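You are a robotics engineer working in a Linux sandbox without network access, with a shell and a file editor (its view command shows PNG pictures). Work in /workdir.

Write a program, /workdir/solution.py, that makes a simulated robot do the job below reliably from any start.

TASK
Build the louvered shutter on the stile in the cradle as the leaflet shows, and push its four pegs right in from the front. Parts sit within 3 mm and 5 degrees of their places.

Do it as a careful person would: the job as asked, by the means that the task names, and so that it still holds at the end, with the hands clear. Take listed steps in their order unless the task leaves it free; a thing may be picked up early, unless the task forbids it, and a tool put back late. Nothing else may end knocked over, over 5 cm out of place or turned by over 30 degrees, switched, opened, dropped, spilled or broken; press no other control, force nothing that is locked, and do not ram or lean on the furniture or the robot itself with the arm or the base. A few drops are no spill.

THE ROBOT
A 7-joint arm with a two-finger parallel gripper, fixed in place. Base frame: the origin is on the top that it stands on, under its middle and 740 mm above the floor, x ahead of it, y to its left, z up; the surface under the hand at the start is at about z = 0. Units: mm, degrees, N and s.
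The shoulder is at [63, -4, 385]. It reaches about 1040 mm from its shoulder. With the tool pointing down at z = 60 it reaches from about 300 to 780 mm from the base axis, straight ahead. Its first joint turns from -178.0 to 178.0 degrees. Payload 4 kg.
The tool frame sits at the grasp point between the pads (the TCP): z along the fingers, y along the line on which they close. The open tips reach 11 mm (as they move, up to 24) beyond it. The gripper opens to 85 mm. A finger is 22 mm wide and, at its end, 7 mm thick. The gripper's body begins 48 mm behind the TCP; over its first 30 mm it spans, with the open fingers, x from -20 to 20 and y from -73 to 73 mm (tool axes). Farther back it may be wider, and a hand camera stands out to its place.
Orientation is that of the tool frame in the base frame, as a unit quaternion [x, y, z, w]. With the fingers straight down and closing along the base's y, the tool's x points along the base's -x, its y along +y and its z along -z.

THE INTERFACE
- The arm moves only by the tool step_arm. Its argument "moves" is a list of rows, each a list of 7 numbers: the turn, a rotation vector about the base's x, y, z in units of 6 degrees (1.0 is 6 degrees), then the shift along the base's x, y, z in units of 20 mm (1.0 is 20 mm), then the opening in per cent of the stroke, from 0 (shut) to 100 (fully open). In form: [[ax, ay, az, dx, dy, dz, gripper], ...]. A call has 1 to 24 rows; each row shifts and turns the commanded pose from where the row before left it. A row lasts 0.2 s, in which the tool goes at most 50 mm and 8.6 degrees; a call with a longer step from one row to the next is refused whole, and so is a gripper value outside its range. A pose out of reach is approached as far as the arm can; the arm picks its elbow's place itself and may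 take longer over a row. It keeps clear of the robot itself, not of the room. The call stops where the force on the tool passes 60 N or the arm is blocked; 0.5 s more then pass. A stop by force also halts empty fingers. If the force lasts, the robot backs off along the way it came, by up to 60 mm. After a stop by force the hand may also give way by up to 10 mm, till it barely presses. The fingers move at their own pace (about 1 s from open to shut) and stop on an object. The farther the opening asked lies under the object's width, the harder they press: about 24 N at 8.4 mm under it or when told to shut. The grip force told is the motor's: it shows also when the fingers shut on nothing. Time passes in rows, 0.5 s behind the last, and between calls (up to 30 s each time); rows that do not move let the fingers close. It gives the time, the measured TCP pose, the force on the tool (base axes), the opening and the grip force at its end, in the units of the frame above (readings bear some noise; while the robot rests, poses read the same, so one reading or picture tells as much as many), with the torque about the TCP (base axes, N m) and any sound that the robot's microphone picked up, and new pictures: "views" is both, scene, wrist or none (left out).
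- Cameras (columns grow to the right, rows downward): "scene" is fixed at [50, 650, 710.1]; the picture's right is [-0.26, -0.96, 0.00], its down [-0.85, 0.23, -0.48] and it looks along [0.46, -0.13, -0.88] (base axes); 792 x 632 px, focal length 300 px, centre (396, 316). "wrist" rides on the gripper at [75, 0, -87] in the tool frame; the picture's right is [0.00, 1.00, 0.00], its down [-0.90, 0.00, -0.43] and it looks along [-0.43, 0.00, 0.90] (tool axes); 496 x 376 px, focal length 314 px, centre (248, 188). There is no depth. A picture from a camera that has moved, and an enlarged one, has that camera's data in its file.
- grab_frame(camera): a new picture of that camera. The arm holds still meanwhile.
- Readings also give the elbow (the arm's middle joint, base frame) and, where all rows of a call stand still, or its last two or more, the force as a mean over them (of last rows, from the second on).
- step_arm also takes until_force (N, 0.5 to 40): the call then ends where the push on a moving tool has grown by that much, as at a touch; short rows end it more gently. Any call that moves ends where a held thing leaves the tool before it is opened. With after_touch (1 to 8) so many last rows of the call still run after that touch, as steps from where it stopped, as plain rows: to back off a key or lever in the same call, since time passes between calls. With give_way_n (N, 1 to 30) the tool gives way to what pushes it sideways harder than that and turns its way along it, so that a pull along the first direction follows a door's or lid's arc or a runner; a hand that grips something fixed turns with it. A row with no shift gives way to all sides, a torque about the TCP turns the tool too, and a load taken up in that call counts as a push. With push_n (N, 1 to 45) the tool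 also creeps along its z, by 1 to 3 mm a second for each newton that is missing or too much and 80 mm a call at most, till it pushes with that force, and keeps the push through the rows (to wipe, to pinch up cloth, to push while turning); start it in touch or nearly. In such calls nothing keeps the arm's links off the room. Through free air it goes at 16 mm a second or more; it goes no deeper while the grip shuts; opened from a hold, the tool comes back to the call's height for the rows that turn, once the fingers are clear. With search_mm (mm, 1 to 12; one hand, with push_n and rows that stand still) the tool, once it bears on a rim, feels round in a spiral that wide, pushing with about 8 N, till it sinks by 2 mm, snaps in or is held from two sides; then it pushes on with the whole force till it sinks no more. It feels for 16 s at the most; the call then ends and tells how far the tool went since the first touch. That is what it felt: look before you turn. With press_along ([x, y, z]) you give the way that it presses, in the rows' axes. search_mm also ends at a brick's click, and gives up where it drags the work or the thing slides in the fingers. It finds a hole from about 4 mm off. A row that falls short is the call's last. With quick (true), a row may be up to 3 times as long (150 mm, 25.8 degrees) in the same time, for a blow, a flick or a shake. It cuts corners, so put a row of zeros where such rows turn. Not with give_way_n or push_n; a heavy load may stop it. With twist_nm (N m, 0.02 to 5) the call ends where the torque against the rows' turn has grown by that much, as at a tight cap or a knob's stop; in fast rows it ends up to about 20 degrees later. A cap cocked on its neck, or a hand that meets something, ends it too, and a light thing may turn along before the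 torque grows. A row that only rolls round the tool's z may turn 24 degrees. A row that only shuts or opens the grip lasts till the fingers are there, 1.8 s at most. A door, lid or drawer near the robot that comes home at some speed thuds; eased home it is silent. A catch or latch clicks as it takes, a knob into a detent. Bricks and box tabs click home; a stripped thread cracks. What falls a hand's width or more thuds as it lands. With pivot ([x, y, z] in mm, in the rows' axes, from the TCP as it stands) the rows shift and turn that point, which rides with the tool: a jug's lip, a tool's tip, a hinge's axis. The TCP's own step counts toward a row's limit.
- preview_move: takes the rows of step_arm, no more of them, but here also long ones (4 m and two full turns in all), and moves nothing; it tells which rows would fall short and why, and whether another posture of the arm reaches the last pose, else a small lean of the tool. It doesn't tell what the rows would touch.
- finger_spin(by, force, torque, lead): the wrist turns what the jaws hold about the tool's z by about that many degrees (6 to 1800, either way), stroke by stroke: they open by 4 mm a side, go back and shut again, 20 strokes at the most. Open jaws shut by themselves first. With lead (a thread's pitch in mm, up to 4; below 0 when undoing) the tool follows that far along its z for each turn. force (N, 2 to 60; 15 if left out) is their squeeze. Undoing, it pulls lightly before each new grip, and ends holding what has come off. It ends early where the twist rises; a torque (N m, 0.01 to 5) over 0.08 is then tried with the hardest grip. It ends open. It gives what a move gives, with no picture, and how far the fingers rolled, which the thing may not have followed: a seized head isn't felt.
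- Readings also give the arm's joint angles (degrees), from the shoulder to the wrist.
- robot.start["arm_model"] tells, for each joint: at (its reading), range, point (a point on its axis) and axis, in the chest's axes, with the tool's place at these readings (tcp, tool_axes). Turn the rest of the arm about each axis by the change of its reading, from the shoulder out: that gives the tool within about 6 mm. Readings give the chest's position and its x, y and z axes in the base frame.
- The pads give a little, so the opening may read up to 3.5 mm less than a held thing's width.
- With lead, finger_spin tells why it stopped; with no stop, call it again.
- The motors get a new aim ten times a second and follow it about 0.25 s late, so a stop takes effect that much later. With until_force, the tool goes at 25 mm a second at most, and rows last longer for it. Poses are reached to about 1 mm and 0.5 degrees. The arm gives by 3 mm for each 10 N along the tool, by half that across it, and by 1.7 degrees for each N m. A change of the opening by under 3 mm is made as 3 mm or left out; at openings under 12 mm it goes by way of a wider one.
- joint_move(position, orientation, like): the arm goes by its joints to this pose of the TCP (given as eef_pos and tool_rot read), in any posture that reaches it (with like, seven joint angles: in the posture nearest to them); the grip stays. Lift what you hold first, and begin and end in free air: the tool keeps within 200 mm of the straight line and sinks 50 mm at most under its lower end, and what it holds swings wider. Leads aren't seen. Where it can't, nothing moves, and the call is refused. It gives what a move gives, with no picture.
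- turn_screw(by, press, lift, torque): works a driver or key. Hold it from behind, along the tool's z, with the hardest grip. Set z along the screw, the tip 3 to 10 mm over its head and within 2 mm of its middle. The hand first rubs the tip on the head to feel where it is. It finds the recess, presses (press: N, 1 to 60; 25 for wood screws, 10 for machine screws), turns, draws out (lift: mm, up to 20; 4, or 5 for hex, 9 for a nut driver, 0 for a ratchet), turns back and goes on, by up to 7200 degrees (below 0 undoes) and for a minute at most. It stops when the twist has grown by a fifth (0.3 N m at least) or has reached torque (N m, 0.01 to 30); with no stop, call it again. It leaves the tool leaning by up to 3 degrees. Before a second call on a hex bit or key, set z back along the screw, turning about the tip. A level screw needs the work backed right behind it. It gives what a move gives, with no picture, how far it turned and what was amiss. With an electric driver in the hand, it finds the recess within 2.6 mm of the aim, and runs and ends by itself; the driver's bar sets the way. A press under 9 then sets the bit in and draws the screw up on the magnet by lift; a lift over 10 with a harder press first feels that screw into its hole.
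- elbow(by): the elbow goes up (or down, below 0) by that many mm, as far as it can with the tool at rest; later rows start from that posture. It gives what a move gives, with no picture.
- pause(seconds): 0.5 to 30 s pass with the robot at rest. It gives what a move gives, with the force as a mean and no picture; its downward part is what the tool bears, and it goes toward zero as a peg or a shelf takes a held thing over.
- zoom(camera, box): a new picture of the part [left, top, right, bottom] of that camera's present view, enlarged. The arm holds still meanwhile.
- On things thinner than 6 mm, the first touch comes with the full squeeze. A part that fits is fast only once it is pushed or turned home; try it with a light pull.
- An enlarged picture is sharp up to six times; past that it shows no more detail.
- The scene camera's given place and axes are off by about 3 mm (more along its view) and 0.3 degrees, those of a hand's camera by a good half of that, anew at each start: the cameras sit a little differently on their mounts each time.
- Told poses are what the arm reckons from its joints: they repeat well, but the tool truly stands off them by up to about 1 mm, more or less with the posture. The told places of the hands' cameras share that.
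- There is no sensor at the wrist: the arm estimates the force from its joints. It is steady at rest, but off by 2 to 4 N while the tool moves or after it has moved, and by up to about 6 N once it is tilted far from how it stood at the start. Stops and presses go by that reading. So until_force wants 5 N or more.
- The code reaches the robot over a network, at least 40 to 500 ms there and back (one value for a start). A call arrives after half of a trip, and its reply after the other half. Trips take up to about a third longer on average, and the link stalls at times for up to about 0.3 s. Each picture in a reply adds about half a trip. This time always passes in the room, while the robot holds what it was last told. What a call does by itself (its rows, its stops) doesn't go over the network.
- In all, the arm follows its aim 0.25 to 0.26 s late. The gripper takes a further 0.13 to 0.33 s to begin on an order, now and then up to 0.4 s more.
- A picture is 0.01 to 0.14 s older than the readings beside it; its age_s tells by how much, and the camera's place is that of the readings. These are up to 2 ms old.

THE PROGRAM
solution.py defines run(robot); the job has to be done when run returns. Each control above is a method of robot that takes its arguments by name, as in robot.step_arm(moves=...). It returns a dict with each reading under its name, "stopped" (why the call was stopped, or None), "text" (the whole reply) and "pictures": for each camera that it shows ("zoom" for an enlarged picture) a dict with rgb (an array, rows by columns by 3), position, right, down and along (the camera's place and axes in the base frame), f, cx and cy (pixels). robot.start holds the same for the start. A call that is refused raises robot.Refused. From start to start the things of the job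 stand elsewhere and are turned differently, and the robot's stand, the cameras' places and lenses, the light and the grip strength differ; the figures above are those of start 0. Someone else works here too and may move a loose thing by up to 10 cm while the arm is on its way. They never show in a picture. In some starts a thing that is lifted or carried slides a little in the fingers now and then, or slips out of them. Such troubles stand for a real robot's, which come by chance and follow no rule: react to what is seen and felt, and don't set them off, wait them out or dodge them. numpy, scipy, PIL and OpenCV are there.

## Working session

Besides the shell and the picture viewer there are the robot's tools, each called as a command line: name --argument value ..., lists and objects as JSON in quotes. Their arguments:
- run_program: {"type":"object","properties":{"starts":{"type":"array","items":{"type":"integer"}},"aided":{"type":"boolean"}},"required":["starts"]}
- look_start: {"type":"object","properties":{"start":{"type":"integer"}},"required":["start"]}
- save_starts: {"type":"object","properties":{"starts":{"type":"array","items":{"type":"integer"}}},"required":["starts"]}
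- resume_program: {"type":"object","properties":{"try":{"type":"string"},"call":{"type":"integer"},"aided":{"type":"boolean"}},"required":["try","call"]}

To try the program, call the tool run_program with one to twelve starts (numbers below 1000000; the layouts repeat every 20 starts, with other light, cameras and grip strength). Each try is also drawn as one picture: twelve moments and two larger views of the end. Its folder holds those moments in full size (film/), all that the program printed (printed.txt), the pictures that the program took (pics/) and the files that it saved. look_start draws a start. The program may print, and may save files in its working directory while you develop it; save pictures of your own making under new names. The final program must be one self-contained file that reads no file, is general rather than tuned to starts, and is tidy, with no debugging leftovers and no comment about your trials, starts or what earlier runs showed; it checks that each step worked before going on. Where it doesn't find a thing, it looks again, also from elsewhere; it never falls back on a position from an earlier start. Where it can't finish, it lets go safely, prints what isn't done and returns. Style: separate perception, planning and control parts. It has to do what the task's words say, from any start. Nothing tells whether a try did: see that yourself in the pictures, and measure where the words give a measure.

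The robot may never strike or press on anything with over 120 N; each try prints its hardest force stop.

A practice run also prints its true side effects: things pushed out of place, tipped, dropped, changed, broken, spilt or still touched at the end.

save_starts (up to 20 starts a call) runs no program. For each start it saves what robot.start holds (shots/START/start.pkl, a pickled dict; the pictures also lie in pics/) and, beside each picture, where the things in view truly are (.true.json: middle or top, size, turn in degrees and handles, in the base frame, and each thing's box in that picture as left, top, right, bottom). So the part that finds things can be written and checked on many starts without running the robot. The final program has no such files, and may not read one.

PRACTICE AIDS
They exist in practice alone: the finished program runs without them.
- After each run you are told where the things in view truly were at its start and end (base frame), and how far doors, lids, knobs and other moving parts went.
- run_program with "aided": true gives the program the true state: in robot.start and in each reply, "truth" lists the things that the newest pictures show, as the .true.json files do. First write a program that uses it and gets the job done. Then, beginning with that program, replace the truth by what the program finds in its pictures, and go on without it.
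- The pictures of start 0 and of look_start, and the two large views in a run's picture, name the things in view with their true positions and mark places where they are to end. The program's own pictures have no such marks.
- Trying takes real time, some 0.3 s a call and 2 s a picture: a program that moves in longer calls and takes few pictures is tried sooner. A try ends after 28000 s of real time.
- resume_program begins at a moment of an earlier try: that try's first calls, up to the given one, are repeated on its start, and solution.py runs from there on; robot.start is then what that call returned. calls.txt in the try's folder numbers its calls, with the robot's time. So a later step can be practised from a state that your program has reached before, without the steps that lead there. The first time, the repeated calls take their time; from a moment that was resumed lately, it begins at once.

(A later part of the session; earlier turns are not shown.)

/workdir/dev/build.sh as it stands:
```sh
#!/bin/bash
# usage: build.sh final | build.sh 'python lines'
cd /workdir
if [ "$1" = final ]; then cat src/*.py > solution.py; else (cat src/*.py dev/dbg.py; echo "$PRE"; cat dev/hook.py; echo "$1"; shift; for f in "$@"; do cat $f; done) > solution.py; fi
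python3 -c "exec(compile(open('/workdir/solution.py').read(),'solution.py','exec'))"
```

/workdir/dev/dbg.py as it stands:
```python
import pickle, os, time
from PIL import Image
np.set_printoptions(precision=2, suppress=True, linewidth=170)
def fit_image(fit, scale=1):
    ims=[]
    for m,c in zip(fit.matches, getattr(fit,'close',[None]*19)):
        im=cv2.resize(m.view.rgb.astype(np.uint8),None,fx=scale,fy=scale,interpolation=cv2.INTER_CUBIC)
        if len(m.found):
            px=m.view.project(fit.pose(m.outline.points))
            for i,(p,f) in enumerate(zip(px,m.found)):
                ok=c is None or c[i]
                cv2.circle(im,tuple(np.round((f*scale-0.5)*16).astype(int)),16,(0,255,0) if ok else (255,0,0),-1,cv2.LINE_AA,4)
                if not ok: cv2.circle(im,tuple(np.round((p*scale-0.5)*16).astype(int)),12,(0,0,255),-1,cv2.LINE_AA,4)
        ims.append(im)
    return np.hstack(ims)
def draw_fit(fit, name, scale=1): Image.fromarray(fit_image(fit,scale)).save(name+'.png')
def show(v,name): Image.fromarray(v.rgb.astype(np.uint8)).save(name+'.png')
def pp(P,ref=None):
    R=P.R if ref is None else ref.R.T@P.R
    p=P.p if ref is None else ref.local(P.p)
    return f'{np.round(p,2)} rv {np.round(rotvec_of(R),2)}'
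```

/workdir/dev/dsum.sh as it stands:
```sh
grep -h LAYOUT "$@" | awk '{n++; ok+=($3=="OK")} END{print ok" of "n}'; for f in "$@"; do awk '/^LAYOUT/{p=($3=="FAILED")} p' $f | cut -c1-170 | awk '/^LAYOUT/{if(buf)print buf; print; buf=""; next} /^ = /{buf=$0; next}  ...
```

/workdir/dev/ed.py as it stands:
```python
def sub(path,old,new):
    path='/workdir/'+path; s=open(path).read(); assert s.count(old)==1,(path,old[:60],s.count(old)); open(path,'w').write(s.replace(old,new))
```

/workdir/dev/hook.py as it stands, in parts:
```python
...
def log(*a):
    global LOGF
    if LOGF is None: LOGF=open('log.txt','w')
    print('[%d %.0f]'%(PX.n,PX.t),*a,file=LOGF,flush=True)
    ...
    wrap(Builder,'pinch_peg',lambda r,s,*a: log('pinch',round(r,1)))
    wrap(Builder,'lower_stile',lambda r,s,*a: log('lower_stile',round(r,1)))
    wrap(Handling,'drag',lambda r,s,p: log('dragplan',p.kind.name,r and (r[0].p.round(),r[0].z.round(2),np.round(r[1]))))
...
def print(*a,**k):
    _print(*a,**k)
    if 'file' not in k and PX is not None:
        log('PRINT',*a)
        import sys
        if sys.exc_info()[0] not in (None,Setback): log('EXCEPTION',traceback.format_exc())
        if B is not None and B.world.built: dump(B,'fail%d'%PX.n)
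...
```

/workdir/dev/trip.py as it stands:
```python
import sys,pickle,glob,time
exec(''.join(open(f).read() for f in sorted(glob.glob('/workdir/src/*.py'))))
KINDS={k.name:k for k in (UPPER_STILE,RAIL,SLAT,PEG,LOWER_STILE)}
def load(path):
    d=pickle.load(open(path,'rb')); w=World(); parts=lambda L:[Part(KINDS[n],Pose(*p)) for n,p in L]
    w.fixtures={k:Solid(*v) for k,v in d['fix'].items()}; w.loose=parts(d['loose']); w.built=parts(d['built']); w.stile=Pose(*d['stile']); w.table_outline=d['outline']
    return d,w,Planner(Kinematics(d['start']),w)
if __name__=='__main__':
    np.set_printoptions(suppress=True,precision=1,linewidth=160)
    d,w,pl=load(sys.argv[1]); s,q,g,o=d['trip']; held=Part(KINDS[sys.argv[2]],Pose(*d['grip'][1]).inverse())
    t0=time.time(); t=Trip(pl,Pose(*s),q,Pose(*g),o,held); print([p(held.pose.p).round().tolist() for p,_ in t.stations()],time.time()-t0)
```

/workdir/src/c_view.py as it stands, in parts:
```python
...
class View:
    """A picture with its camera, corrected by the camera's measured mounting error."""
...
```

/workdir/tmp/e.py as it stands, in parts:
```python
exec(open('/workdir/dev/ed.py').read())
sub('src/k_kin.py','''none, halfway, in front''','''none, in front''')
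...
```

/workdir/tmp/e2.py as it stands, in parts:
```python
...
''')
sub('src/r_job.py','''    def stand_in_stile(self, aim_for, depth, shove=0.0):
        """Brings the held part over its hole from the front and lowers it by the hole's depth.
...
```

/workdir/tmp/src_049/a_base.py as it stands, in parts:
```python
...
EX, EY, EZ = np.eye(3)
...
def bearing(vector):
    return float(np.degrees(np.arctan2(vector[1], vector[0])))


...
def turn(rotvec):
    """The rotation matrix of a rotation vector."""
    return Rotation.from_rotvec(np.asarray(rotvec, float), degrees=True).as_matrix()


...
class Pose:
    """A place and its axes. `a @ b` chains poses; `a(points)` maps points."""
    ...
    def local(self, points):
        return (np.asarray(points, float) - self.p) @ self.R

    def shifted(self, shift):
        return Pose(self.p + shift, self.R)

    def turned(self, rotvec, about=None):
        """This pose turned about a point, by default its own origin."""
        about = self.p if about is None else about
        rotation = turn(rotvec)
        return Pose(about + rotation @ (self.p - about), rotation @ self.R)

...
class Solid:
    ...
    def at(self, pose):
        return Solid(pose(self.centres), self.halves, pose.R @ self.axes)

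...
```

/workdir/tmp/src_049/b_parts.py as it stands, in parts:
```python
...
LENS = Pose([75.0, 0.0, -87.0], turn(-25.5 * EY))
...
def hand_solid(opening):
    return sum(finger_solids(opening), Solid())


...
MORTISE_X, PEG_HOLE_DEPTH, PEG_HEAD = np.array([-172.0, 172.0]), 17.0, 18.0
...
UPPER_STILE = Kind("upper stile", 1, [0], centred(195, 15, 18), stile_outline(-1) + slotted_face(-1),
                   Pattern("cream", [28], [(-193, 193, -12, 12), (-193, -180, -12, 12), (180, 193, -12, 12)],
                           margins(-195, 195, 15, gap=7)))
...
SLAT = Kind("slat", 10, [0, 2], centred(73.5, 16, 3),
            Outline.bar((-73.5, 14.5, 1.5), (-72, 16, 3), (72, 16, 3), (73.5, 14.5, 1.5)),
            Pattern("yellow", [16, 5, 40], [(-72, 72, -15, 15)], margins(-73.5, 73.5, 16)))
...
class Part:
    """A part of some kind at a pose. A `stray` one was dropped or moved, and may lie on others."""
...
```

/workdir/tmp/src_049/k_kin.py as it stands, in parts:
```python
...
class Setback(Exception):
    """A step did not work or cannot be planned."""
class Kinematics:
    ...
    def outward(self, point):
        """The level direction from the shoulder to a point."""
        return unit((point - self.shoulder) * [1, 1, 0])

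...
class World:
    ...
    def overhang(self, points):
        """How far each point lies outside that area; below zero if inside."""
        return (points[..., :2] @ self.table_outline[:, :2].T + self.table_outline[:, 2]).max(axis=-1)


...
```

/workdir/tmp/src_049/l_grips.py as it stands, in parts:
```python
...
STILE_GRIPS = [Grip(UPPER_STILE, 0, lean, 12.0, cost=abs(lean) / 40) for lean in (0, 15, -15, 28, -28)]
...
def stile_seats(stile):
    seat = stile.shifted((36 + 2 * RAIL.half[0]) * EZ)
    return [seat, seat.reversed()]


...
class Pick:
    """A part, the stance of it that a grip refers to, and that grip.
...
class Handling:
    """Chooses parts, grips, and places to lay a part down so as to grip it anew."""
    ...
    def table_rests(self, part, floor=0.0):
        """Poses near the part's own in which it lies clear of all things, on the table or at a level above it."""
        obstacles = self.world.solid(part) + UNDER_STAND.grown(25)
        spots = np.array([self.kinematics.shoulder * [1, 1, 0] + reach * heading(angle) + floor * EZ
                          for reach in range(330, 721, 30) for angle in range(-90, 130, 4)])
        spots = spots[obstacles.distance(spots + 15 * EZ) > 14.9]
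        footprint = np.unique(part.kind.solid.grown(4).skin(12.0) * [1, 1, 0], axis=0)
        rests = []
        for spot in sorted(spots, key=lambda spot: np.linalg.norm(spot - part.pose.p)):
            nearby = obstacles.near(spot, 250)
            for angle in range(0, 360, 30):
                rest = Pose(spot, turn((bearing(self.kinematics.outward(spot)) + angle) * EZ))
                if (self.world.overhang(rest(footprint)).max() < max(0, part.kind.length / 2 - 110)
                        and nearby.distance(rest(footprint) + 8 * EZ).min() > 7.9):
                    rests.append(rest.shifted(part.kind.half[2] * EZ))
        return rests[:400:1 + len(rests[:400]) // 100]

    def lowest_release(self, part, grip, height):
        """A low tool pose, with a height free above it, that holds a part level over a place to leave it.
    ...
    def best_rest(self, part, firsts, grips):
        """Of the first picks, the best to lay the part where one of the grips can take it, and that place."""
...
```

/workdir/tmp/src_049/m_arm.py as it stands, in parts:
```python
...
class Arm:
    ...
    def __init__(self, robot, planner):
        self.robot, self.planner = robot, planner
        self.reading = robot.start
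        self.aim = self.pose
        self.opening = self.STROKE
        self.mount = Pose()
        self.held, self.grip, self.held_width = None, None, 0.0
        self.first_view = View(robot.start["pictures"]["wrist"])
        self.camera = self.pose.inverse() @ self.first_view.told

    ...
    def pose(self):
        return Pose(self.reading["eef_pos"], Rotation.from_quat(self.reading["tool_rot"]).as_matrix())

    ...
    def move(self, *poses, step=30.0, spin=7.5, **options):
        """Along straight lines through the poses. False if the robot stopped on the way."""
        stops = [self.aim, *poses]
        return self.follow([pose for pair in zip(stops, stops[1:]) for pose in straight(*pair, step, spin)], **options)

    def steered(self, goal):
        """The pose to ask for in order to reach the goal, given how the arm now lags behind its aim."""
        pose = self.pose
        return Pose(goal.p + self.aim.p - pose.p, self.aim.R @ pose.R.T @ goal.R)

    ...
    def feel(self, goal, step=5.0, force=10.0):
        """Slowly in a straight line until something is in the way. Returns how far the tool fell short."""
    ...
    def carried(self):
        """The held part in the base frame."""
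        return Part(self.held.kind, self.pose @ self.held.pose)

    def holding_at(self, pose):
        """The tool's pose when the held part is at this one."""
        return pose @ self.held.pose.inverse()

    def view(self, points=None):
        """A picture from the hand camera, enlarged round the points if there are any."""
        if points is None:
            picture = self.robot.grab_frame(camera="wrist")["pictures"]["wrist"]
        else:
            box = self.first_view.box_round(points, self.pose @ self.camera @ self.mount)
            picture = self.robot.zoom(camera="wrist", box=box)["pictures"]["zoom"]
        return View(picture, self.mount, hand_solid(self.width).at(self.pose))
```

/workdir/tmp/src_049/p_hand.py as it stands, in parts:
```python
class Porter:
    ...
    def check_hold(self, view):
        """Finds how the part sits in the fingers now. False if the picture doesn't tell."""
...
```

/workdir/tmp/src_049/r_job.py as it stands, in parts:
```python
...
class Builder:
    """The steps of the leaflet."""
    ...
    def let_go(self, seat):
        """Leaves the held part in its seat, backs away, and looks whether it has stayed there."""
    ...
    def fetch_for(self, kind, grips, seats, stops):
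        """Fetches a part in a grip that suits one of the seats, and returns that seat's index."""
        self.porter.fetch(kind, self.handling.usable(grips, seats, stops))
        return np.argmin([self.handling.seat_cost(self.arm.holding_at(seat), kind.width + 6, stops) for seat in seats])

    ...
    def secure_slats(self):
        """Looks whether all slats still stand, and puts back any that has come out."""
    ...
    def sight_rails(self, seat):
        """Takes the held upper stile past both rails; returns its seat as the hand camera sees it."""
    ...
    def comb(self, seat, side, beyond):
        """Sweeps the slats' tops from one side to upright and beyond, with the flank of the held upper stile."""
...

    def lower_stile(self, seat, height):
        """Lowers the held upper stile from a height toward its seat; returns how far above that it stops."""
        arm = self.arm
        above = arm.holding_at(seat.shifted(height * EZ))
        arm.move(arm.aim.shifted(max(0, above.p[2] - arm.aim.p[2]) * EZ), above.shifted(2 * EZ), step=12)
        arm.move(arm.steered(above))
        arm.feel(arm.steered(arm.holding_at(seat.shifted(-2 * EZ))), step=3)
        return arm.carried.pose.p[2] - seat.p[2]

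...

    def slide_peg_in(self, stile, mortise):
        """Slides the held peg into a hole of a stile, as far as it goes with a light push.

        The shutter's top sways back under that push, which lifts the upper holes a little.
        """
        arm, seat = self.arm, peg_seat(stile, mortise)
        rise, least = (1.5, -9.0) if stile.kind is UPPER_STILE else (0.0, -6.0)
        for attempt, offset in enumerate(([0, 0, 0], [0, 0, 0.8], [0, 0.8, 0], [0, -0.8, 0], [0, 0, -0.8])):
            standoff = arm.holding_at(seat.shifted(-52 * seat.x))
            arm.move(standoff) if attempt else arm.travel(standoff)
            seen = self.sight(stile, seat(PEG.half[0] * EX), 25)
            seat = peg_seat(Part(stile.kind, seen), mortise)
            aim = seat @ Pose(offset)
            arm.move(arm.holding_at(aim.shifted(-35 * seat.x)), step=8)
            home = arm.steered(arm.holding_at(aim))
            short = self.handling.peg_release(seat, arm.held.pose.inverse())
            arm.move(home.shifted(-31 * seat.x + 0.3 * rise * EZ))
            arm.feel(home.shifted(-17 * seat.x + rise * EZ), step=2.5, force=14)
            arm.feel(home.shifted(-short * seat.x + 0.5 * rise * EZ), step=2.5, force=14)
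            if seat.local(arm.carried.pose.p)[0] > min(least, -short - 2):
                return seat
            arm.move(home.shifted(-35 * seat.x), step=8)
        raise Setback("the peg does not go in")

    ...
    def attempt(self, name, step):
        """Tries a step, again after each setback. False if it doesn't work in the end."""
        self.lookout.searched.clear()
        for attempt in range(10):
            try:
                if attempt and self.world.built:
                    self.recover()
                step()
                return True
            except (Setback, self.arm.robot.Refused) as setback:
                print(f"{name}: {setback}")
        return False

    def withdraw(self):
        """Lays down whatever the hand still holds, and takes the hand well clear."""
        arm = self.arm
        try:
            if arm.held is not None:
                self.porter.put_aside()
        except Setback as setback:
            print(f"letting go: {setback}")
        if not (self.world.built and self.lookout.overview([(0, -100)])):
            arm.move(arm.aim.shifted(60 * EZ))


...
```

```bash
cd /workdir; python3 - <<'E'
exec(open('/workdir/dev/ed.py').read())
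sub('src/m_arm.py','''        self.mount = Pose()
''','''        self.mount, self.lens_offsets = Pose(), []
''')
sub('src/m_arm.py','''        """A picture from the hand camera, enlarged round the points if there are any."""
''','''        """A picture from the hand camera, enlarged round the points if there are any.

        The camera's told place is shifted by its mean offset from where the tool's readings put it.
        """
''')
sub('src/m_arm.py','''        return View(picture, self.mount, hand_solid(self.width).at(self.pose))''',
'''        self.lens_offsets.append(self.pose(LENS.p) - picture["position"])
        position = picture["position"] + np.mean(self.lens_offsets, axis=0)
        return View({**picture, "position": position}, self.mount, hand_solid(self.width).at(self.pose))''')
sub('src/l_grips.py','''        """Poses near the part's own in which it lies clear of all things, on the table or at a level above it."""
''','''        """Poses near the part's own in which it lies clear of all things, on the table or at a level above it.

        Only the ends of a long part may jut out of the safe area.
        """
''')
sub('src/l_grips.py','''        rests = []
        for spot in sorted(''','''        jut, rests = np.maximum(0, np.abs(footprint[:, 0]) - 110), []
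        for spot in sorted(''')
sub('src/l_grips.py','''(self.world.overhang(rest(footprint)).max() < max(0, part.kind.length / 2 - 110)''','''(np.all(self.world.overhang(rest(footprint)) < jut)''')
s=open('src/r_job.py').read()
a=s.index('    def lower_stile('); b=s.index('    def slide_peg_in(')
s=s[:a]+'''    def lower_stile(self, seat):
        """Lowers the held upper stile onto its seat; returns 0, or else the height at which a rail or slat stops it.

        An end that is held up turns the stile in the fingers, so it is levelled before it is lifted off again.
        """
        arm = self.arm
        above = arm.holding_at(seat.shifted(32 * EZ))
        arm.move(above.shifted(2 * EZ), step=12)
        arm.move(arm.steered(above))
        arm.feel(arm.steered(arm.holding_at(seat.shifted(-2 * EZ))), step=3)
        if arm.carried.pose.p[2] < seat.p[2] + 4:
            return 0.0
        self.porter.check_hold(arm.view())
        left = max(4.0, arm.carried.pose(np.outer(MORTISE_X, EX))[:, 2].max() - seat.p[2])
        arm.move(*(arm.holding_at(seat.shifted(height * EZ)) for height in (left, 40)), step=6, spin=1)
        return left

    def fit_stile_on(self, seat):
        """Feels along the shutter until both tenons go in. False if the slats then keep the stile from its seat."""
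        arm, stile = self.arm, self.world.stile
        for shift in (0, 2.5, -2.5, 5, -5, 8, -8):
            left = self.lower_stile(seat.shifted(shift * stile.x))
            if left < 23:
                arm.held.pose = arm.held.pose.shifted(-shift * stile.x @ arm.pose.R)
                return left == 0
        raise Setback("the upper stile does not go over the tenons")

    def set_upper_stile(self):
        if self.arm.held is None or self.arm.held.kind is SLAT:
            self.secure_slats()
        seats = stile_seats(self.world.stile)
        seat = seats[self.fetch_for(UPPER_STILE, STILE_GRIPS, seats, self.handling.rail_sightings)]
        for side in (-1, 1, -1):
            seen = self.sight_rails(seat)
            self.comb(seen, side, 7.5)
            self.comb(seen, -side, 0.0)
            if self.fit_stile_on(seen):
                return self.let_go(seats[0])
        raise Setback("the upper stile does not go over the slats")

'''+s[b:]
open('src/r_job.py','w').write(s)
sub('src/r_job.py','''        """Tries a step, again after each setback. False if it doesn't work in the end."""''',
'''        """Tries a step, again after each setback, refused call or other fault. False if it doesn't work in the end."""''')
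sub('src/r_job.py','''            except (Setback, self.arm.robot.Refused) as setback:
                print(f"{name}: {setback}")''','''            except Exception as fault:
                print(f"{name}: {fault}")''')
sub('src/r_job.py','''        except Setback as setback:
            print(f"letting go: {setback}")''','''        except Exception as fault:
            print(f"letting go: {fault}")''')
sub('dev/hook.py',"lambda r,s,*a: log('lower_stile',round(r,1))","lambda r,s,seat: log('lower_stile',round(r,1),'mid',round(s.arm.carried.pose.p[2]-seat.p[2],1))")
E
grep -n "def comb" -A10 src/r_job.py | head -12; cat dev/dry.py | head -70
cat > tmp/rests.py <<'E'
exec(open('/workdir/dev/trip.py').read().split("if __name__")[0]); exec(open('/workdir/dev/dbg.py').read())
seen=set()
for f in sorted(glob.glob('/workdir/runs/04[89]*/ck_upperstile.pkl')):
    n=int(f.split('start')[1].split('/')[0])%20
    if n in seen: continue
    seen.add(n)
    d,w,pl=load(f); h=Handling(pl); w.loose=[p for p in w.loose if p.kind is not UPPER_STILE]
    part=Part(UPPER_STILE,stile_seats(w.stile)[0].shifted(90*EZ)); t0=time.time()
    rests=h.table_rests(part); out=[]
    for g in (STILE_GRIPS[0],STILE_GRIPS[4]):
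        plan=h.best_rest(part,[Pick(part,part.pose,g,0.0)],STILE_GRIPS)
        try: low=w.stile.local(h.lowest_release(part,g,200).p).round()
        except Setback as e: low=None
        out.append((plan and (w.stile.local(plan[1].p).round().tolist(),round(bearing(plan[1].x)-bearing(w.stile.x))),low))
    print(n,len(rests),out,round(time.time()-t0,1),flush=True)
E
OMP_NUM_THREADS=1 python3 tmp/rests.py
```

```text
111:    def comb(self, seat, side, beyond):
112-        """Sweeps the slats' tops from one side to upright and beyond, with the flank of the held upper stile."""
113-        arm, stile = self.arm, self.world.stile
114-        away = side * stile.R @ heading(SLOT_ANGLE + 90)
115-        touch = arm.holding_at(seat.shifted(4.5 * EZ + side * COMB_OFFSET * stile.y + self.handling.comb_slide()))
116-        beside = touch.shifted(13 * away)
117-        arm.move(arm.aim.shifted((beside.p[2] + 36 - arm.aim.p[2]) * EZ), beside.shifted(36 * EZ), beside)
118-        arm.move(arm.steered(touch.shifted(-beyond * away)), step=1.2)
119-        arm.move(beside, beside.shifted(36 * EZ), step=12)
120-
121-    def lower_stile(self, seat):
"""dry run: planning only, perfect perception, random drops.  usage: dry.py pdrop seed layouts..."""
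__name__='x'; exec(open('/workdir/dev/feas.py').read())
import types,traceback
class Refused(Exception): pass
class Dry:
    Refused=Refused
    def __init__(s,st,kin):
        s.start=st; s.kin=kin; s.pose=Pose(st['eef_pos'],Rotation.from_quat(st['tool_rot']).as_matrix()); s.q=np.array(st['joint angles']); s.w=85.; s.stop=0; s.drop=None; s.events=[]; s.n=0
    def reading(s,stopped=None):
        s.n+=1
        return {'eef_pos':s.pose.p,'tool_rot':Rotation.from_matrix(s.pose.R).as_quat(),'joint angles':s.q,'ft_force':np.zeros(3),'width':s.w,'stopped':stopped}
    def tick(s,dt):
        if s.drop is None or B.arm.held is None: return False
        s.drop-=dt
        if s.drop>0: return False
        s.drop=None; s.stop=0; s.w=0; land(B.arm.held.kind,s.pose@B.arm.held.pose); return True
    def step_arm(s,moves,**k):
        for m in moves:
            p=s.pose.turned(np.array(m[:3])*6).shifted(np.array(m[3:6])*20); q=s.kin.nearest(p,s.q)
            if q is None: say('  ! unreachable row',p.p.round(),s.q.round()); return s.reading('fell short')
            if np.abs(q-s.q)[3:].max()>40: say('  ! jump',s.q.round(),q.round())
            s.pose,s.q=p,q; s.w=max(m[6]*0.85,s.stop)
            if m[6]>0: s.stop=0
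            if s.tick(0.2): return s.reading('left the tool')
        s.tick(0.0); s.drop=s.drop and max(s.drop-0.7,0.01)
        return s.reading()
    def joint_move(s,position,like,orientation):
        like=np.array(like); sw=s.kin.sweep(s.q,like)
        for p,q in sw:
            s.pose,s.q=p,q
            if s.tick(2.8/len(sw)): return s.reading('left the tool')
        s.pose=Pose(position,Rotation.from_quat(orientation).as_matrix()); return s.reading()
def say(*a): OUT.append(' '.join(map(str,a)))
def land(kind,pose,side=None,spread=25):
    w=B.world; ground=w.solid()
    for i in range(200):
        upright=abs(pose.x[2])>0.7 or kind is PEG
        yaw=RNG.uniform(0,360) if upright else bearing(pose.x)+RNG.normal()*20
        p=Pose(pose.p*[1,1,0]+RNG.normal(size=3)*[1,1,0]*(spread+25*(upright and kind is not PEG)+i/4),turn(yaw*EZ))
        k=(RNG.choice([0,0,0,1]) if kind is RAIL else RNG.choice([0,0,0,0,1,2,3]) if kind is UPPER_STILE else 0) if side is None else side
        r=settled(kind,p,ground) if k==0 else on_table(kind,p@quarter_turns(-k))
        if r.z[2]<0.85 and k==0: continue
        if (ground+STAND).distance(r(kind.skin)).min()<(-3 if k==0 else -0.1) or w.overhang(r.p[None])[0]>25 or r.p[2]>60: continue
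        break
    part=Part(kind,r,True); HIDDEN.append(part); say('  drop',kind.name,'side',part.side,'at',w.stile.local(r.p).round(),'x',(w.stile.R.T@r.x).round(2),'z%.2f'%r.z[2],'r%.0f'%np.hypot(*r.p[:2]))
class F:
    def __init__(s,p): s.pose=p; s.support=s.end_support=1; s.count=100
fit_lying=lambda views,kind,guess,*a: F(guess)
fit_held=lambda views,held,tool,ob: F(tool@held.pose)
fit_placed=lambda views,part,ob: F(part.pose)
is_in_place=lambda *a: True
def wood_share(view,slat,table):
    e=B.world.stile.local(view.camera.p)-B.world.stile.local(slat.pose.p); a=bearing(e)
    if not -128<a<-38: say('  ! slat view',round(a))
    return 1
peg_gap=lambda views,*a: 0 if views else say('  ! no peg view') or 0
Arm.view=lambda s,points=None: types.SimpleNamespace(camera=s.pose@s.camera,clear=1,free_of=lambda x:1)
def _survey(s):
    s.overview(s.OVERVIEW)
    for part in list(HIDDEN): _examine(s,part.kind,part.pose.p)
def _examine(s,kind,spot):
    views=[]; points=spot*[1,1,0]+[[x,y,25] for x in (-30,30) for y in (-30,30)]
    for _ in range(3): views+=s.look_at(points,240+0.6*kind.length,unlike=[v.camera.p for v in views])
    if len(views)<3: say('  ! views',len(views))
    part=next(p for p in HIDDEN if p.kind is kind); HIDDEN.remove(part); part.stray=True; s.world.loose.append(part); return True
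Lookout.survey=_survey; Lookout.examine=_examine
Loose=list
_lose=World.lose
def lose(s,p):
    if p in s.loose: HIDDEN.append(p)
8 22 [(([116.0, 131.0, -18.0], -23), array([-222., -149.,   -1.])), (([88.0, 143.0, -18.0], -23), array([-217., -149.,    2.]))] 5.4
9 20 [(([348.0, -69.0, -18.0], 2), array([-250.,  -75.,   -0.])), (([-363.0, -59.0, -18.0], -108), array([-256.,  -75.,    2.]))] 4.7
10 16 [(([325.0, -161.0, -18.0], -2), array([-248., -155.,   -0.])), (([370.0, -76.0, -18.0], 66), array([-242., -155.,    2.]))] 5.2
11 28 [(([350.0, -69.0, -18.0], 2), array([-248.,  -75.,   -0.])), (([-361.0, -59.0, -18.0], -108), array([-254.,  -75.,    2.]))] 5.0
12 18 [(([140.0, 150.0, -18.0], -12), array([-370.,  -74.,   -0.])), (([140.0, 150.0, -18.0], -12), array([-371.,  -80.,    2.]))] 6.0
14 22 [(([292.0, -64.0, -18.0], 3), array([292., -64.,  -0.])), (([346.0, -91.0, -18.0], 93), array([225., -72.,   2.]))] 5.4
15 6 [(([417.0, -91.0, -18.0], -80), array([ -80., -157.,   -0.])), (([417.0, -91.0, -18.0], -260), array([ -74., -157.,    2.]))] 4.4
17 0 [(None, array([ 17., -86.,  20.])), (None, array([ 11., -86.,  22.]))] 3.7
18 12 [(([398.0, -41.0, -18.0], -87), array([-377.,  -17.,   -0.])), (([398.0, -41.0, -18.0], 93), array([-377.,  -23.,    2.]))] 5.2
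19 12 [(([343.0, -64.0, -18.0], 3), array([270., -72.,  -0.])), (([270.0, -72.0, -18.0], -1), array([276., -72.,   2.]))] 5.0
0 8 [(([397.0, -119.0, -18.0], 62), array([  -2., -159.,    0.])), (([397.0, -119.0, -18.0], 62), array([   4., -159.,    3.]))] 4.6
1 8 [(([323.0, -152.0, -18.0], -1), array([ 323., -152.,   -0.])), (([418.0, -97.0, -18.0], 97), array([ 317., -152.,    2.]))] 4.5
2 14 [(([96.0, 95.0, -18.0], 6), array([-249.,  -76.,   -0.])), (([96.0, 95.0, -18.0], 6), array([-255.,  -76.,    2.]))] 5.7
3 38 [(([-408.0, -92.0, -18.0], -111), array([-275., -148.,   -0.])), (([-408.0, -92.0, -18.0], -111), array([-269., -148.,    2.]))] 6.4
4 28 [(([390.0, 19.0, -18.0], -20), array([-247.,  -76.,   -0.])), (([-361.0, -60.0, -18.0], -108), array([-253.,  -76.,    2.]))] 5.8
5 20 [(([321.0, -153.0, -18.0], -1), array([ 316., -101.,    0.])), (([334.0, -63.0, -18.0], -83), array([199., -76.,   2.]))] 5.4
6 12 [(([-383.0, -81.0, -18.0], -85), array([-357.,  -26.,   -0.])), (([-383.0, -81.0, -18.0], -85), array([-362.,  -30.,    2.]))] 5.0
7 2 [(([267.0, -151.0, -18.0], 2), array([ 267., -151.,   -0.])), (([267.0, -151.0, -18.0], 2), array([ 273., -150.,    2.]))] 3.6
```

```bash
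cd /workdir; python3 - <<'E'
exec(open('/workdir/dev/ed.py').read())
sub('src/l_grips.py','''rest = Pose(spot, turn((bearing(self.kinematics.outward(spot)) + angle) * EZ))''','''rest = Pose(spot, turn((bearing(self.world.stile.x) + angle) * EZ))''')
E
OMP_NUM_THREADS=1 python3 tmp/rests.py; dev/build.sh "RESUME=('/workdir/runs/049_start85/ck_upperstile.pkl','upper stile'); UNTIL='peg 1'"
```

```text
8 58 [(([350.0, -68.0, -18.0], 0), array([   3., -156.,   -1.])), (([-380.0, -82.0, -18.0], -90), array([   9., -156.,    2.]))] 7.1
9 58 [(([348.0, -69.0, -18.0], 0), array([ -64., -149.,   -0.])), (([348.0, -69.0, -18.0], 90), array([ -58., -149.,    2.]))] 6.7
10 30 [(([349.0, -119.0, -18.0], -60), array([  17., -150.,   -0.])), (([349.0, -119.0, -18.0], -240), array([  23., -150.,    2.]))] 5.7
11 56 [(([350.0, -69.0, -18.0], 0), array([ 86., -79.,  -0.])), (([-424.0, -31.0, -18.0], -120), array([ -56., -150.,    2.]))] 6.2
12 48 [(([74.0, 132.0, -18.0], 0), array([-58., -79.,  -0.])), (([74.0, 132.0, -18.0], 0), array([-20., -78.,   2.]))] 6.9
14 40 [(([319.0, -78.0, -18.0], 0), array([  33., -151.,   -0.])), (([311.0, -24.0, -18.0], -90), array([  39., -151.,    2.]))] 5.8
15 34 [(([361.0, -71.0, -18.0], 0), array([ -19., -152.,   -0.])), (([108.0, -154.0, -18.0], 0), array([ -13., -152.,    2.]))] 5.5
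17 18 [(([321.0, -71.0, -18.0], 0), array([  22., -152.,    0.])), (([321.0, -71.0, -18.0], 0), array([  28., -152.,    2.]))] 4.5
18 64 [(([348.0, -68.0, -18.0], 0), array([ 66., -78.,  -0.])), (([-379.0, -148.0, -18.0], -90), array([   7., -156.,    2.]))] 7.0
19 34 [(([370.0, -78.0, -18.0], 0), array([ -28., -152.,   -0.])), (([270.0, -72.0, -18.0], 0), array([ -22., -152.,    2.]))] 5.5
0 32 [(([318.0, -77.0, -18.0], 0), array([  -2., -159.,    0.])), (([397.0, -119.0, -18.0], -120), array([   4., -159.,    3.]))] 5.5
1 58 [(([323.0, -152.0, -18.0], 0), array([ -53., -148.,   -0.])), (([391.0, -85.0, -18.0], 90), array([ -47., -148.,    2.]))] 6.5
2 42 [(([297.0, -152.0, -18.0], 0), array([  53., -148.,   -0.])), (([297.0, -152.0, -18.0], -180), array([  59., -148.,    2.]))] 6.6
3 76 [(([298.0, -68.0, -18.0], 0), array([ -50., -155.,   -0.])), (([-391.0, -129.0, -18.0], -120), array([  9., -77.,   2.]))] 7.5
4 56 [(([324.0, -55.0, -18.0], -60), array([ 87., -79.,  -0.])), (([327.0, -110.0, -18.0], 90), array([ 81., -79.,   2.]))] 6.6
5 60 [(([361.0, -75.0, -18.0], 0), array([   5., -148.,    0.])), (([334.0, -63.0, -18.0], -90), array([  11., -148.,    2.]))] 7.0
6 50 [(([274.0, -71.0, -18.0], 0), array([   0., -155.,   -0.])), (([-370.0, -54.0, -18.0], -90), array([104., -78.,   2.]))] 6.0
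7 18 [(([269.0, -72.0, -18.0], 0), array([  -7., -157.,   -0.])), (([269.0, -72.0, -18.0], 0), array([  -1., -157.,    2.]))] 4.4
```

resume_program --try "049_start85" --call 428

```text
start 85: the program ran to its end; ended at 956 s after 31 calls; force stops 0; side effects: none; picture: runs/052_start85/film.png
truly, at the start (base frame, mm): upper shutter stile middle [-1.0, -242.0, 18.0], turned 142.0 degrees; tenoned shutter rail middle [660.0, 146.0, 15.0], turned 41.0 degrees; tenoned shutter rail middle [745.0, 235.0, 15.0], turned 13.0 degrees; louver slat middle [216.0, -334.0, 13.0], turned 59.0 degrees; louver slat middle [237.0, -254.0, 15.0], turned 45.0 degrees; louver slat middle [306.0, -228.0, 15.0], turned 39.0 degrees; louver slat middle [347.0, -144.0, 15.0], turned 47.0 degrees; louver slat middle [399.0, -118.0, 15.0], turned 42.0 degrees; louver slat middle [429.0, -68.0, 15.0], turned 45.0 degrees; louver slat middle [474.0, -31.0, 15.0], turned 44.0 degrees; louver slat middle [538.0, -14.0, 15.0], turned 44.0 degrees; louver slat middle [578.0, 49.0, 15.0], turned 51.0 degrees; louver slat middle [614.0, 93.0, 15.0], turned 44.0 degrees; square walnut peg middle [401.0, 242.0, 8.0], turned 69.0 degrees; square walnut peg middle [425.0, 282.0, 8.0], turned 38.0 degrees; square walnut peg middle [521.0, 220.0, 8.0], turned 67.0 degrees
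truly, at the end (base frame, mm): upper shutter stile middle [336.0, 32.0, 196.0], turned -135.0 degrees; tenoned shutter rail middle [214.0, -90.0, 116.0], turned 45.0 degrees; tenoned shutter rail middle [458.0, 153.0, 116.0], turned -135.0 degrees; louver slat middle [244.0, -61.0, 116.0], turned -100.0 degrees; louver slat middle [264.0, -40.0, 116.0], turned -100.0 degrees; louver slat middle [285.0, -20.0, 116.0], turned -100.0 degrees; louver slat middle [305.0, 1.0, 116.0], turned -100.0 degrees; louver slat middle [326.0, 22.0, 116.0], turned -100.0 degrees; louver slat middle [346.0, 42.0, 116.0], turned -100.0 degrees; louver slat middle [387.0, 83.0, 116.0], turned 80.0 degrees; louver slat middle [367.0, 62.0, 116.0], turned -100.0 degrees; louver slat middle [428.0, 124.0, 116.0], turned -100.0 degrees; louver slat middle [408.0, 104.0, 116.0], turned 80.0 degrees; square walnut peg middle [401.0, 242.0, 8.0], turned 69.0 degrees; square walnut peg middle [425.0, 282.0, 8.0], turned 38.0 degrees; square walnut peg middle [521.0, 220.0, 8.0], turned 67.0 degrees
calls 461 time 955.3
```

```bash
cd /workdir; cut -c1-200 runs/052_start85/log.txt | grep -v "wood\|STOP"
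```

```text
[430 884] ===== upper stile
[440 911] fit lying upper stile [ 1.2  -1.44 -0.  ] rv [ 0.    0.   -0.01] sup 0.68 end 0.99 n 255
[441 914] feel 0.1 err [-0.2  0.3 -0.2] F [-1.1 -0.5  0.5] T [0.27, 0.03, -0.06]
[442 916] opening 0 -> 30.1 grip 25.7
[447 925] fit held upper stile [-0.04  1.45 -1.18] rv [-0.61  0.36  0.14] sup 0.93 end 1.00 n 111
[447 925] fit built rail [-0.15 -0.06 -0.54] rv [-0.05  0.    0.  ] sup 0.92 end 0.93 n 58
[449 928] fit held upper stile [-0.06  0.3   0.69] rv [-0.08 -0.33  0.09] sup 0.98 end 1.00 n 118
[449 928] fit built rail [ 0.05 -0.91 -0.68] rv [0.03 0.   0.  ] sup 0.93 end 0.91 n 74
[458 951] feel 1.3 err [-0.1 -0.9  1.3] F [-1.1  1.1  5.3] T [-0.2, 0.12, 0.05]
[458 951] lower_stile 0.0 mid -0.7
[459 954] opening 35.1 -> 34.7 grip 0.1
[461 955] PRINT calls 461 time 955.3
```

```bash
cd /workdir; cat > tmp/err.py <<'E'
_sr=Builder.sight_rails; CNT=[0]
def sight_rails(s,seat):
    r=_sr(s,seat); CNT[0]+=1; S=s.world.stile
    if CNT[0]==1: return r.turned(0.7*EZ,S([172,0,0]))
    if CNT[0]==2: return r.shifted(3.5*S.x)
    return r
Builder.sight_rails=sight_rails
E
dev/build.sh "RESUME=('/workdir/runs/049_start85/ck_upperstile.pkl','upper stile'); UNTIL='peg 1'" tmp/err.py
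```

```text
(no output)
```

resume_program --try "049_start85" --call 428

```text
start 85: the program ran to its end; ended at 1115 s after 121 calls; force stops 0; side effects: none; picture: runs/053_start85/film.png
truly, at the start (base frame, mm): upper shutter stile middle [-1.0, -242.0, 18.0], turned 142.0 degrees; tenoned shutter rail middle [660.0, 146.0, 15.0], turned 41.0 degrees; tenoned shutter rail middle [745.0, 235.0, 15.0], turned 13.0 degrees; louver slat middle [216.0, -334.0, 13.0], turned 59.0 degrees; louver slat middle [237.0, -254.0, 15.0], turned 45.0 degrees; louver slat middle [306.0, -228.0, 15.0], turned 39.0 degrees; louver slat middle [347.0, -144.0, 15.0], turned 47.0 degrees; louver slat middle [399.0, -118.0, 15.0], turned 42.0 degrees; louver slat middle [429.0, -68.0, 15.0], turned 45.0 degrees; louver slat middle [474.0, -31.0, 15.0], turned 44.0 degrees; louver slat middle [538.0, -14.0, 15.0], turned 44.0 degrees; louver slat middle [578.0, 49.0, 15.0], turned 51.0 degrees; louver slat middle [614.0, 93.0, 15.0], turned 44.0 degrees; square walnut peg middle [401.0, 242.0, 8.0], turned 69.0 degrees; square walnut peg middle [425.0, 282.0, 8.0], turned 38.0 degrees; square walnut peg middle [521.0, 220.0, 8.0], turned 67.0 degrees
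truly, at the end (base frame, mm): upper shutter stile middle [336.0, 32.0, 196.0], turned -135.0 degrees; tenoned shutter rail middle [214.0, -90.0, 116.0], turned 45.0 degrees; tenoned shutter rail middle [458.0, 153.0, 116.0], turned -135.0 degrees; louver slat middle [244.0, -61.0, 116.0], turned -100.0 degrees; louver slat middle [264.0, -40.0, 116.0], turned -100.0 degrees; louver slat middle [285.0, -20.0, 116.0], turned -100.0 degrees; louver slat middle [305.0, 1.0, 116.0], turned -100.0 degrees; louver slat middle [326.0, 21.0, 116.0], turned -100.0 degrees; louver slat middle [346.0, 42.0, 116.0], turned -100.0 degrees; louver slat middle [387.0, 83.0, 116.0], turned 80.0 degrees; louver slat middle [367.0, 62.0, 116.0], turned -100.0 degrees; louver slat middle [428.0, 124.0, 116.0], turned -100.0 degrees; louver slat middle [408.0, 104.0, 116.0], turned 80.0 degrees; square walnut peg middle [401.0, 242.0, 8.0], turned 69.0 degrees; square walnut peg middle [425.0, 282.0, 8.0], turned 38.0 degrees; square walnut peg middle [521.0, 220.0, 8.0], turned 67.0 degrees
upper stile: the upper stile does not go over the tenons
calls 551 time 1114.3
```

```bash
cd /workdir; cut -c1-170 runs/053_start85/log.txt | grep -v "wood\|STOP"
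```

```text
[430 884] ===== upper stile
[440 911] fit lying upper stile [ 1.28 -1.19 -0.  ] rv [ 0.    0.   -0.32] sup 0.70 end 0.96 n 261
[441 914] feel -0.2 err [-0.1  0.1  0. ] F [-1.2 -0.6  1. ] T [0.21, 0.01, -0.04]
[442 916] opening 0 -> 30.1 grip 26.4
[447 924] fit held upper stile [-0.05  1.38 -1.43] rv [-0.5   0.26  0.29] sup 0.93 end 1.00 n 112
[447 924] fit built rail [-0.43 -0.1  -0.55] rv [-0.05  0.    0.  ] sup 0.92 end 0.91 n 57
[449 928] fit held upper stile [-0.05  0.48  0.95] rv [-0.12 -0.34  0.2 ] sup 0.98 end 1.00 n 119
[449 928] fit built rail [-0.19 -1.24 -0.67] rv [0.04 0.   0.  ] sup 0.94 end 0.91 n 73
[459 952] feel 20.1 err [-0.9 -0.2 21. ] F [0.2 2.5 0.5] T [-0.14, 0.2, 0.23]
[460 952] fit held upper stile [-0.04 -0.11 -0.55] rv [ 0.26  3.08 -0.11] sup 0.99 end 1.00 n 118
[461 955] lower_stile 27.0 mid 40.5
[465 960] feel 28.4 err [-1.  -1.1 27.6] F [-0.6 -0.5  0. ] T [0.13, 0.21, 0.04]
[466 960] fit held upper stile [-0.05 -0.03  0.46] rv [ 0.09 -0.67 -0.05] sup 0.97 end 1.00 n 115
[467 963] lower_stile 27.4 mid 39.9
[471 968] feel 28.7 err [-1.1 -0.7 28.7] F [-0.9  0.  -0.9] T [0.19, -0.02, 0.04]
[472 968] fit held upper stile [-0.06  0.22 -0.13] rv [-0.01  0.08  0.  ] sup 0.97 end 1.00 n 115
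[473 970] lower_stile 26.7 mid 39.9
[477 976] feel 28.9 err [-1.  -0.7 29.1] F [-1.4  0.5 -0.2] T [0.07, 0.03, 0.18]
[478 976] fit held upper stile [-0.04  0.02 -0.07] rv [ 0.07 -0.19 -0.03] sup 0.97 end 1.00 n 115
[479 978] lower_stile 27.4 mid 40.5
[483 983] feel 28.7 err [-1.  -1.3 28.5] F [ 0.4  0.1 -0.2] T [-0.02, 0.38, 0.04]
[484 983] fit held upper stile [-0.06 -0.08  0.22] rv [ 0.09 -0.2  -0.05] sup 0.97 end 1.00 n 116
[485 985] lower_stile 27.5 mid 39.6
[489 991] feel 28.9 err [-2.  -0.  28.8] F [ 0.7  1.2 -0.3] T [-0.1, 0.36, -0.06]
[490 991] fit held upper stile [-0.05 -0.07  0.03] rv [-0.02 -0.4  -0.01] sup 0.97 end 1.00 n 115
[491 993] lower_stile 27.4 mid 40.1
[495 999] feel 28.8 err [-1.7  0.2 28.6] F [ 0.2  2.  -0.2] T [-0.13, 0.23, 0.09]
[496 999] fit held upper stile [-0.04 -0.06 -0.1 ] rv [ 0.13 -0.44 -0.02] sup 0.97 end 1.00 n 116
[497 1001] lower_stile 27.3 mid 39.8
[497 1001] PRINT upper stile: the upper stile does not go over the tenons
[499 1002] fit held upper stile [-0.04  0.18 -0.25] rv [0.02 0.19 0.05] sup 0.98 end 1.00 n 118
[504 1016] fit held upper stile [-2.   -0.27 -0.43] rv [0.27 0.31 0.32] sup 0.85 end 1.00 n 103
[506 1021] feel -1.3 err [ 0.1  0.2 -0.4] F [ 1.4 -2.  -1.4] T [0.41, 0.37, -0.07]
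[507 1022] opening 38.1 -> 37.6 grip 0.1
[516 1045] fit lying upper stile [ 2.14 -0.41 -0.  ] rv [ 0.    0.   -0.51] sup 1.00 end 1.00 n 257
[517 1048] feel -1.0 err [ 0.3  0.1 -0.3] F [-0.4  1.7  1.9] T [-0.13, 0.12, -0.04]
[518 1050] opening 0 -> 30.1 grip 25.8
[525 1070] fit held upper stile [-0.    1.48 -0.24] rv [-0.86 -0.41  0.28] sup 1.00 end 1.00 n 39
[525 1070] fit built rail [-0.12 -0.81  0.14] rv [-0.02 -0.    0.  ] sup 0.92 end 0.97 n 94
[527 1073] fit held upper stile [-0.    0.2   0.14] rv [-0.11  0.04  0.01] sup 1.00 end 1.00 n 39
[527 1073] fit built rail [-0.19 -1.11 -0.03] rv [-0.03  0.    0.  ] sup 0.93 end 0.99 n 129
[537 1096] feel 29.3 err [ 0.7 -0.8 29.4] F [ 1.3  0.5 -1.6] T [0.12, 0.3, -0.1]
[538 1096] fit held upper stile [-0.   -0.07 -0.16] rv [ 0.04 -0.09 -0.11] sup 1.00 end 1.00 n 39
[539 1098] lower_stile 27.6 mid 40.2
[543 1103] feel 29.1 err [ 0.9 -0.6 29. ] F [ 0.   0.6 -0.7] T [0.24, 0.11, 0.01]
[544 1103] fit held upper stile [ 0.   -0.12 -0.01] rv [0.07 0.01 0.23] sup 1.00 end 1.00 n 39
[545 1105] lower_stile 27.6 mid 39.6
[548 1111] feel 2.6 err [ 0.1 -0.5  1.6] F [-0.7  1.   5.2] T [-0.31, 0.2, 0.09]
[548 1111] lower_stile 0.0 mid 0.6
[549 1112] opening 35.1 -> 35.6 grip 0.0
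[551 1114] PRINT calls 551 time 1114.3
```

```bash
cd /workdir; sed -n 70,120p dev/dry.py | grep -n "stile\|feel" | head; (OMP_NUM_THREADS=1 timeout 560 python3 dev/dry.py 0 1 0 1 2 3 4 5 6 7 8 9 > tmp/dryA.txt 2>&1 &  OMP_NUM_THREADS=1 timeout 560 python3 dev/dry.py 0 1 10 11 12 13 14 15 16 17 18 19 > tmp/dryB.txt 2>&1; wait); bash dev/dsum.sh tmp/dryA.txt tmp/dryB.txt | cut -c1-200 | tail -40
```

```text
28:    a=part.pose.p.copy(); t=time.time(); r=_drag(s,part); say('  drag',r,part.kind.name,(s.world.stile.R.T@(part.pose.p-a)).round(),'%.0fs'%(time.time()-t))
49:        if top>max(h)+50 and top>130: say('  ^ high trip',s.held.kind.name,np.round(h),round(top),'from',s.world.stile.local(s.start(s.held.pose.p))[:2].round(),'to',s.world.stile.local(s.goal(s.held.pose.p))[:2].round())
20 of 20
```

```bash
cd /workdir; cp -r src tmp/src_054; dev/build.sh 'pass'; awk 'length>120' src/*.py | wc -l
```

```text
0
```

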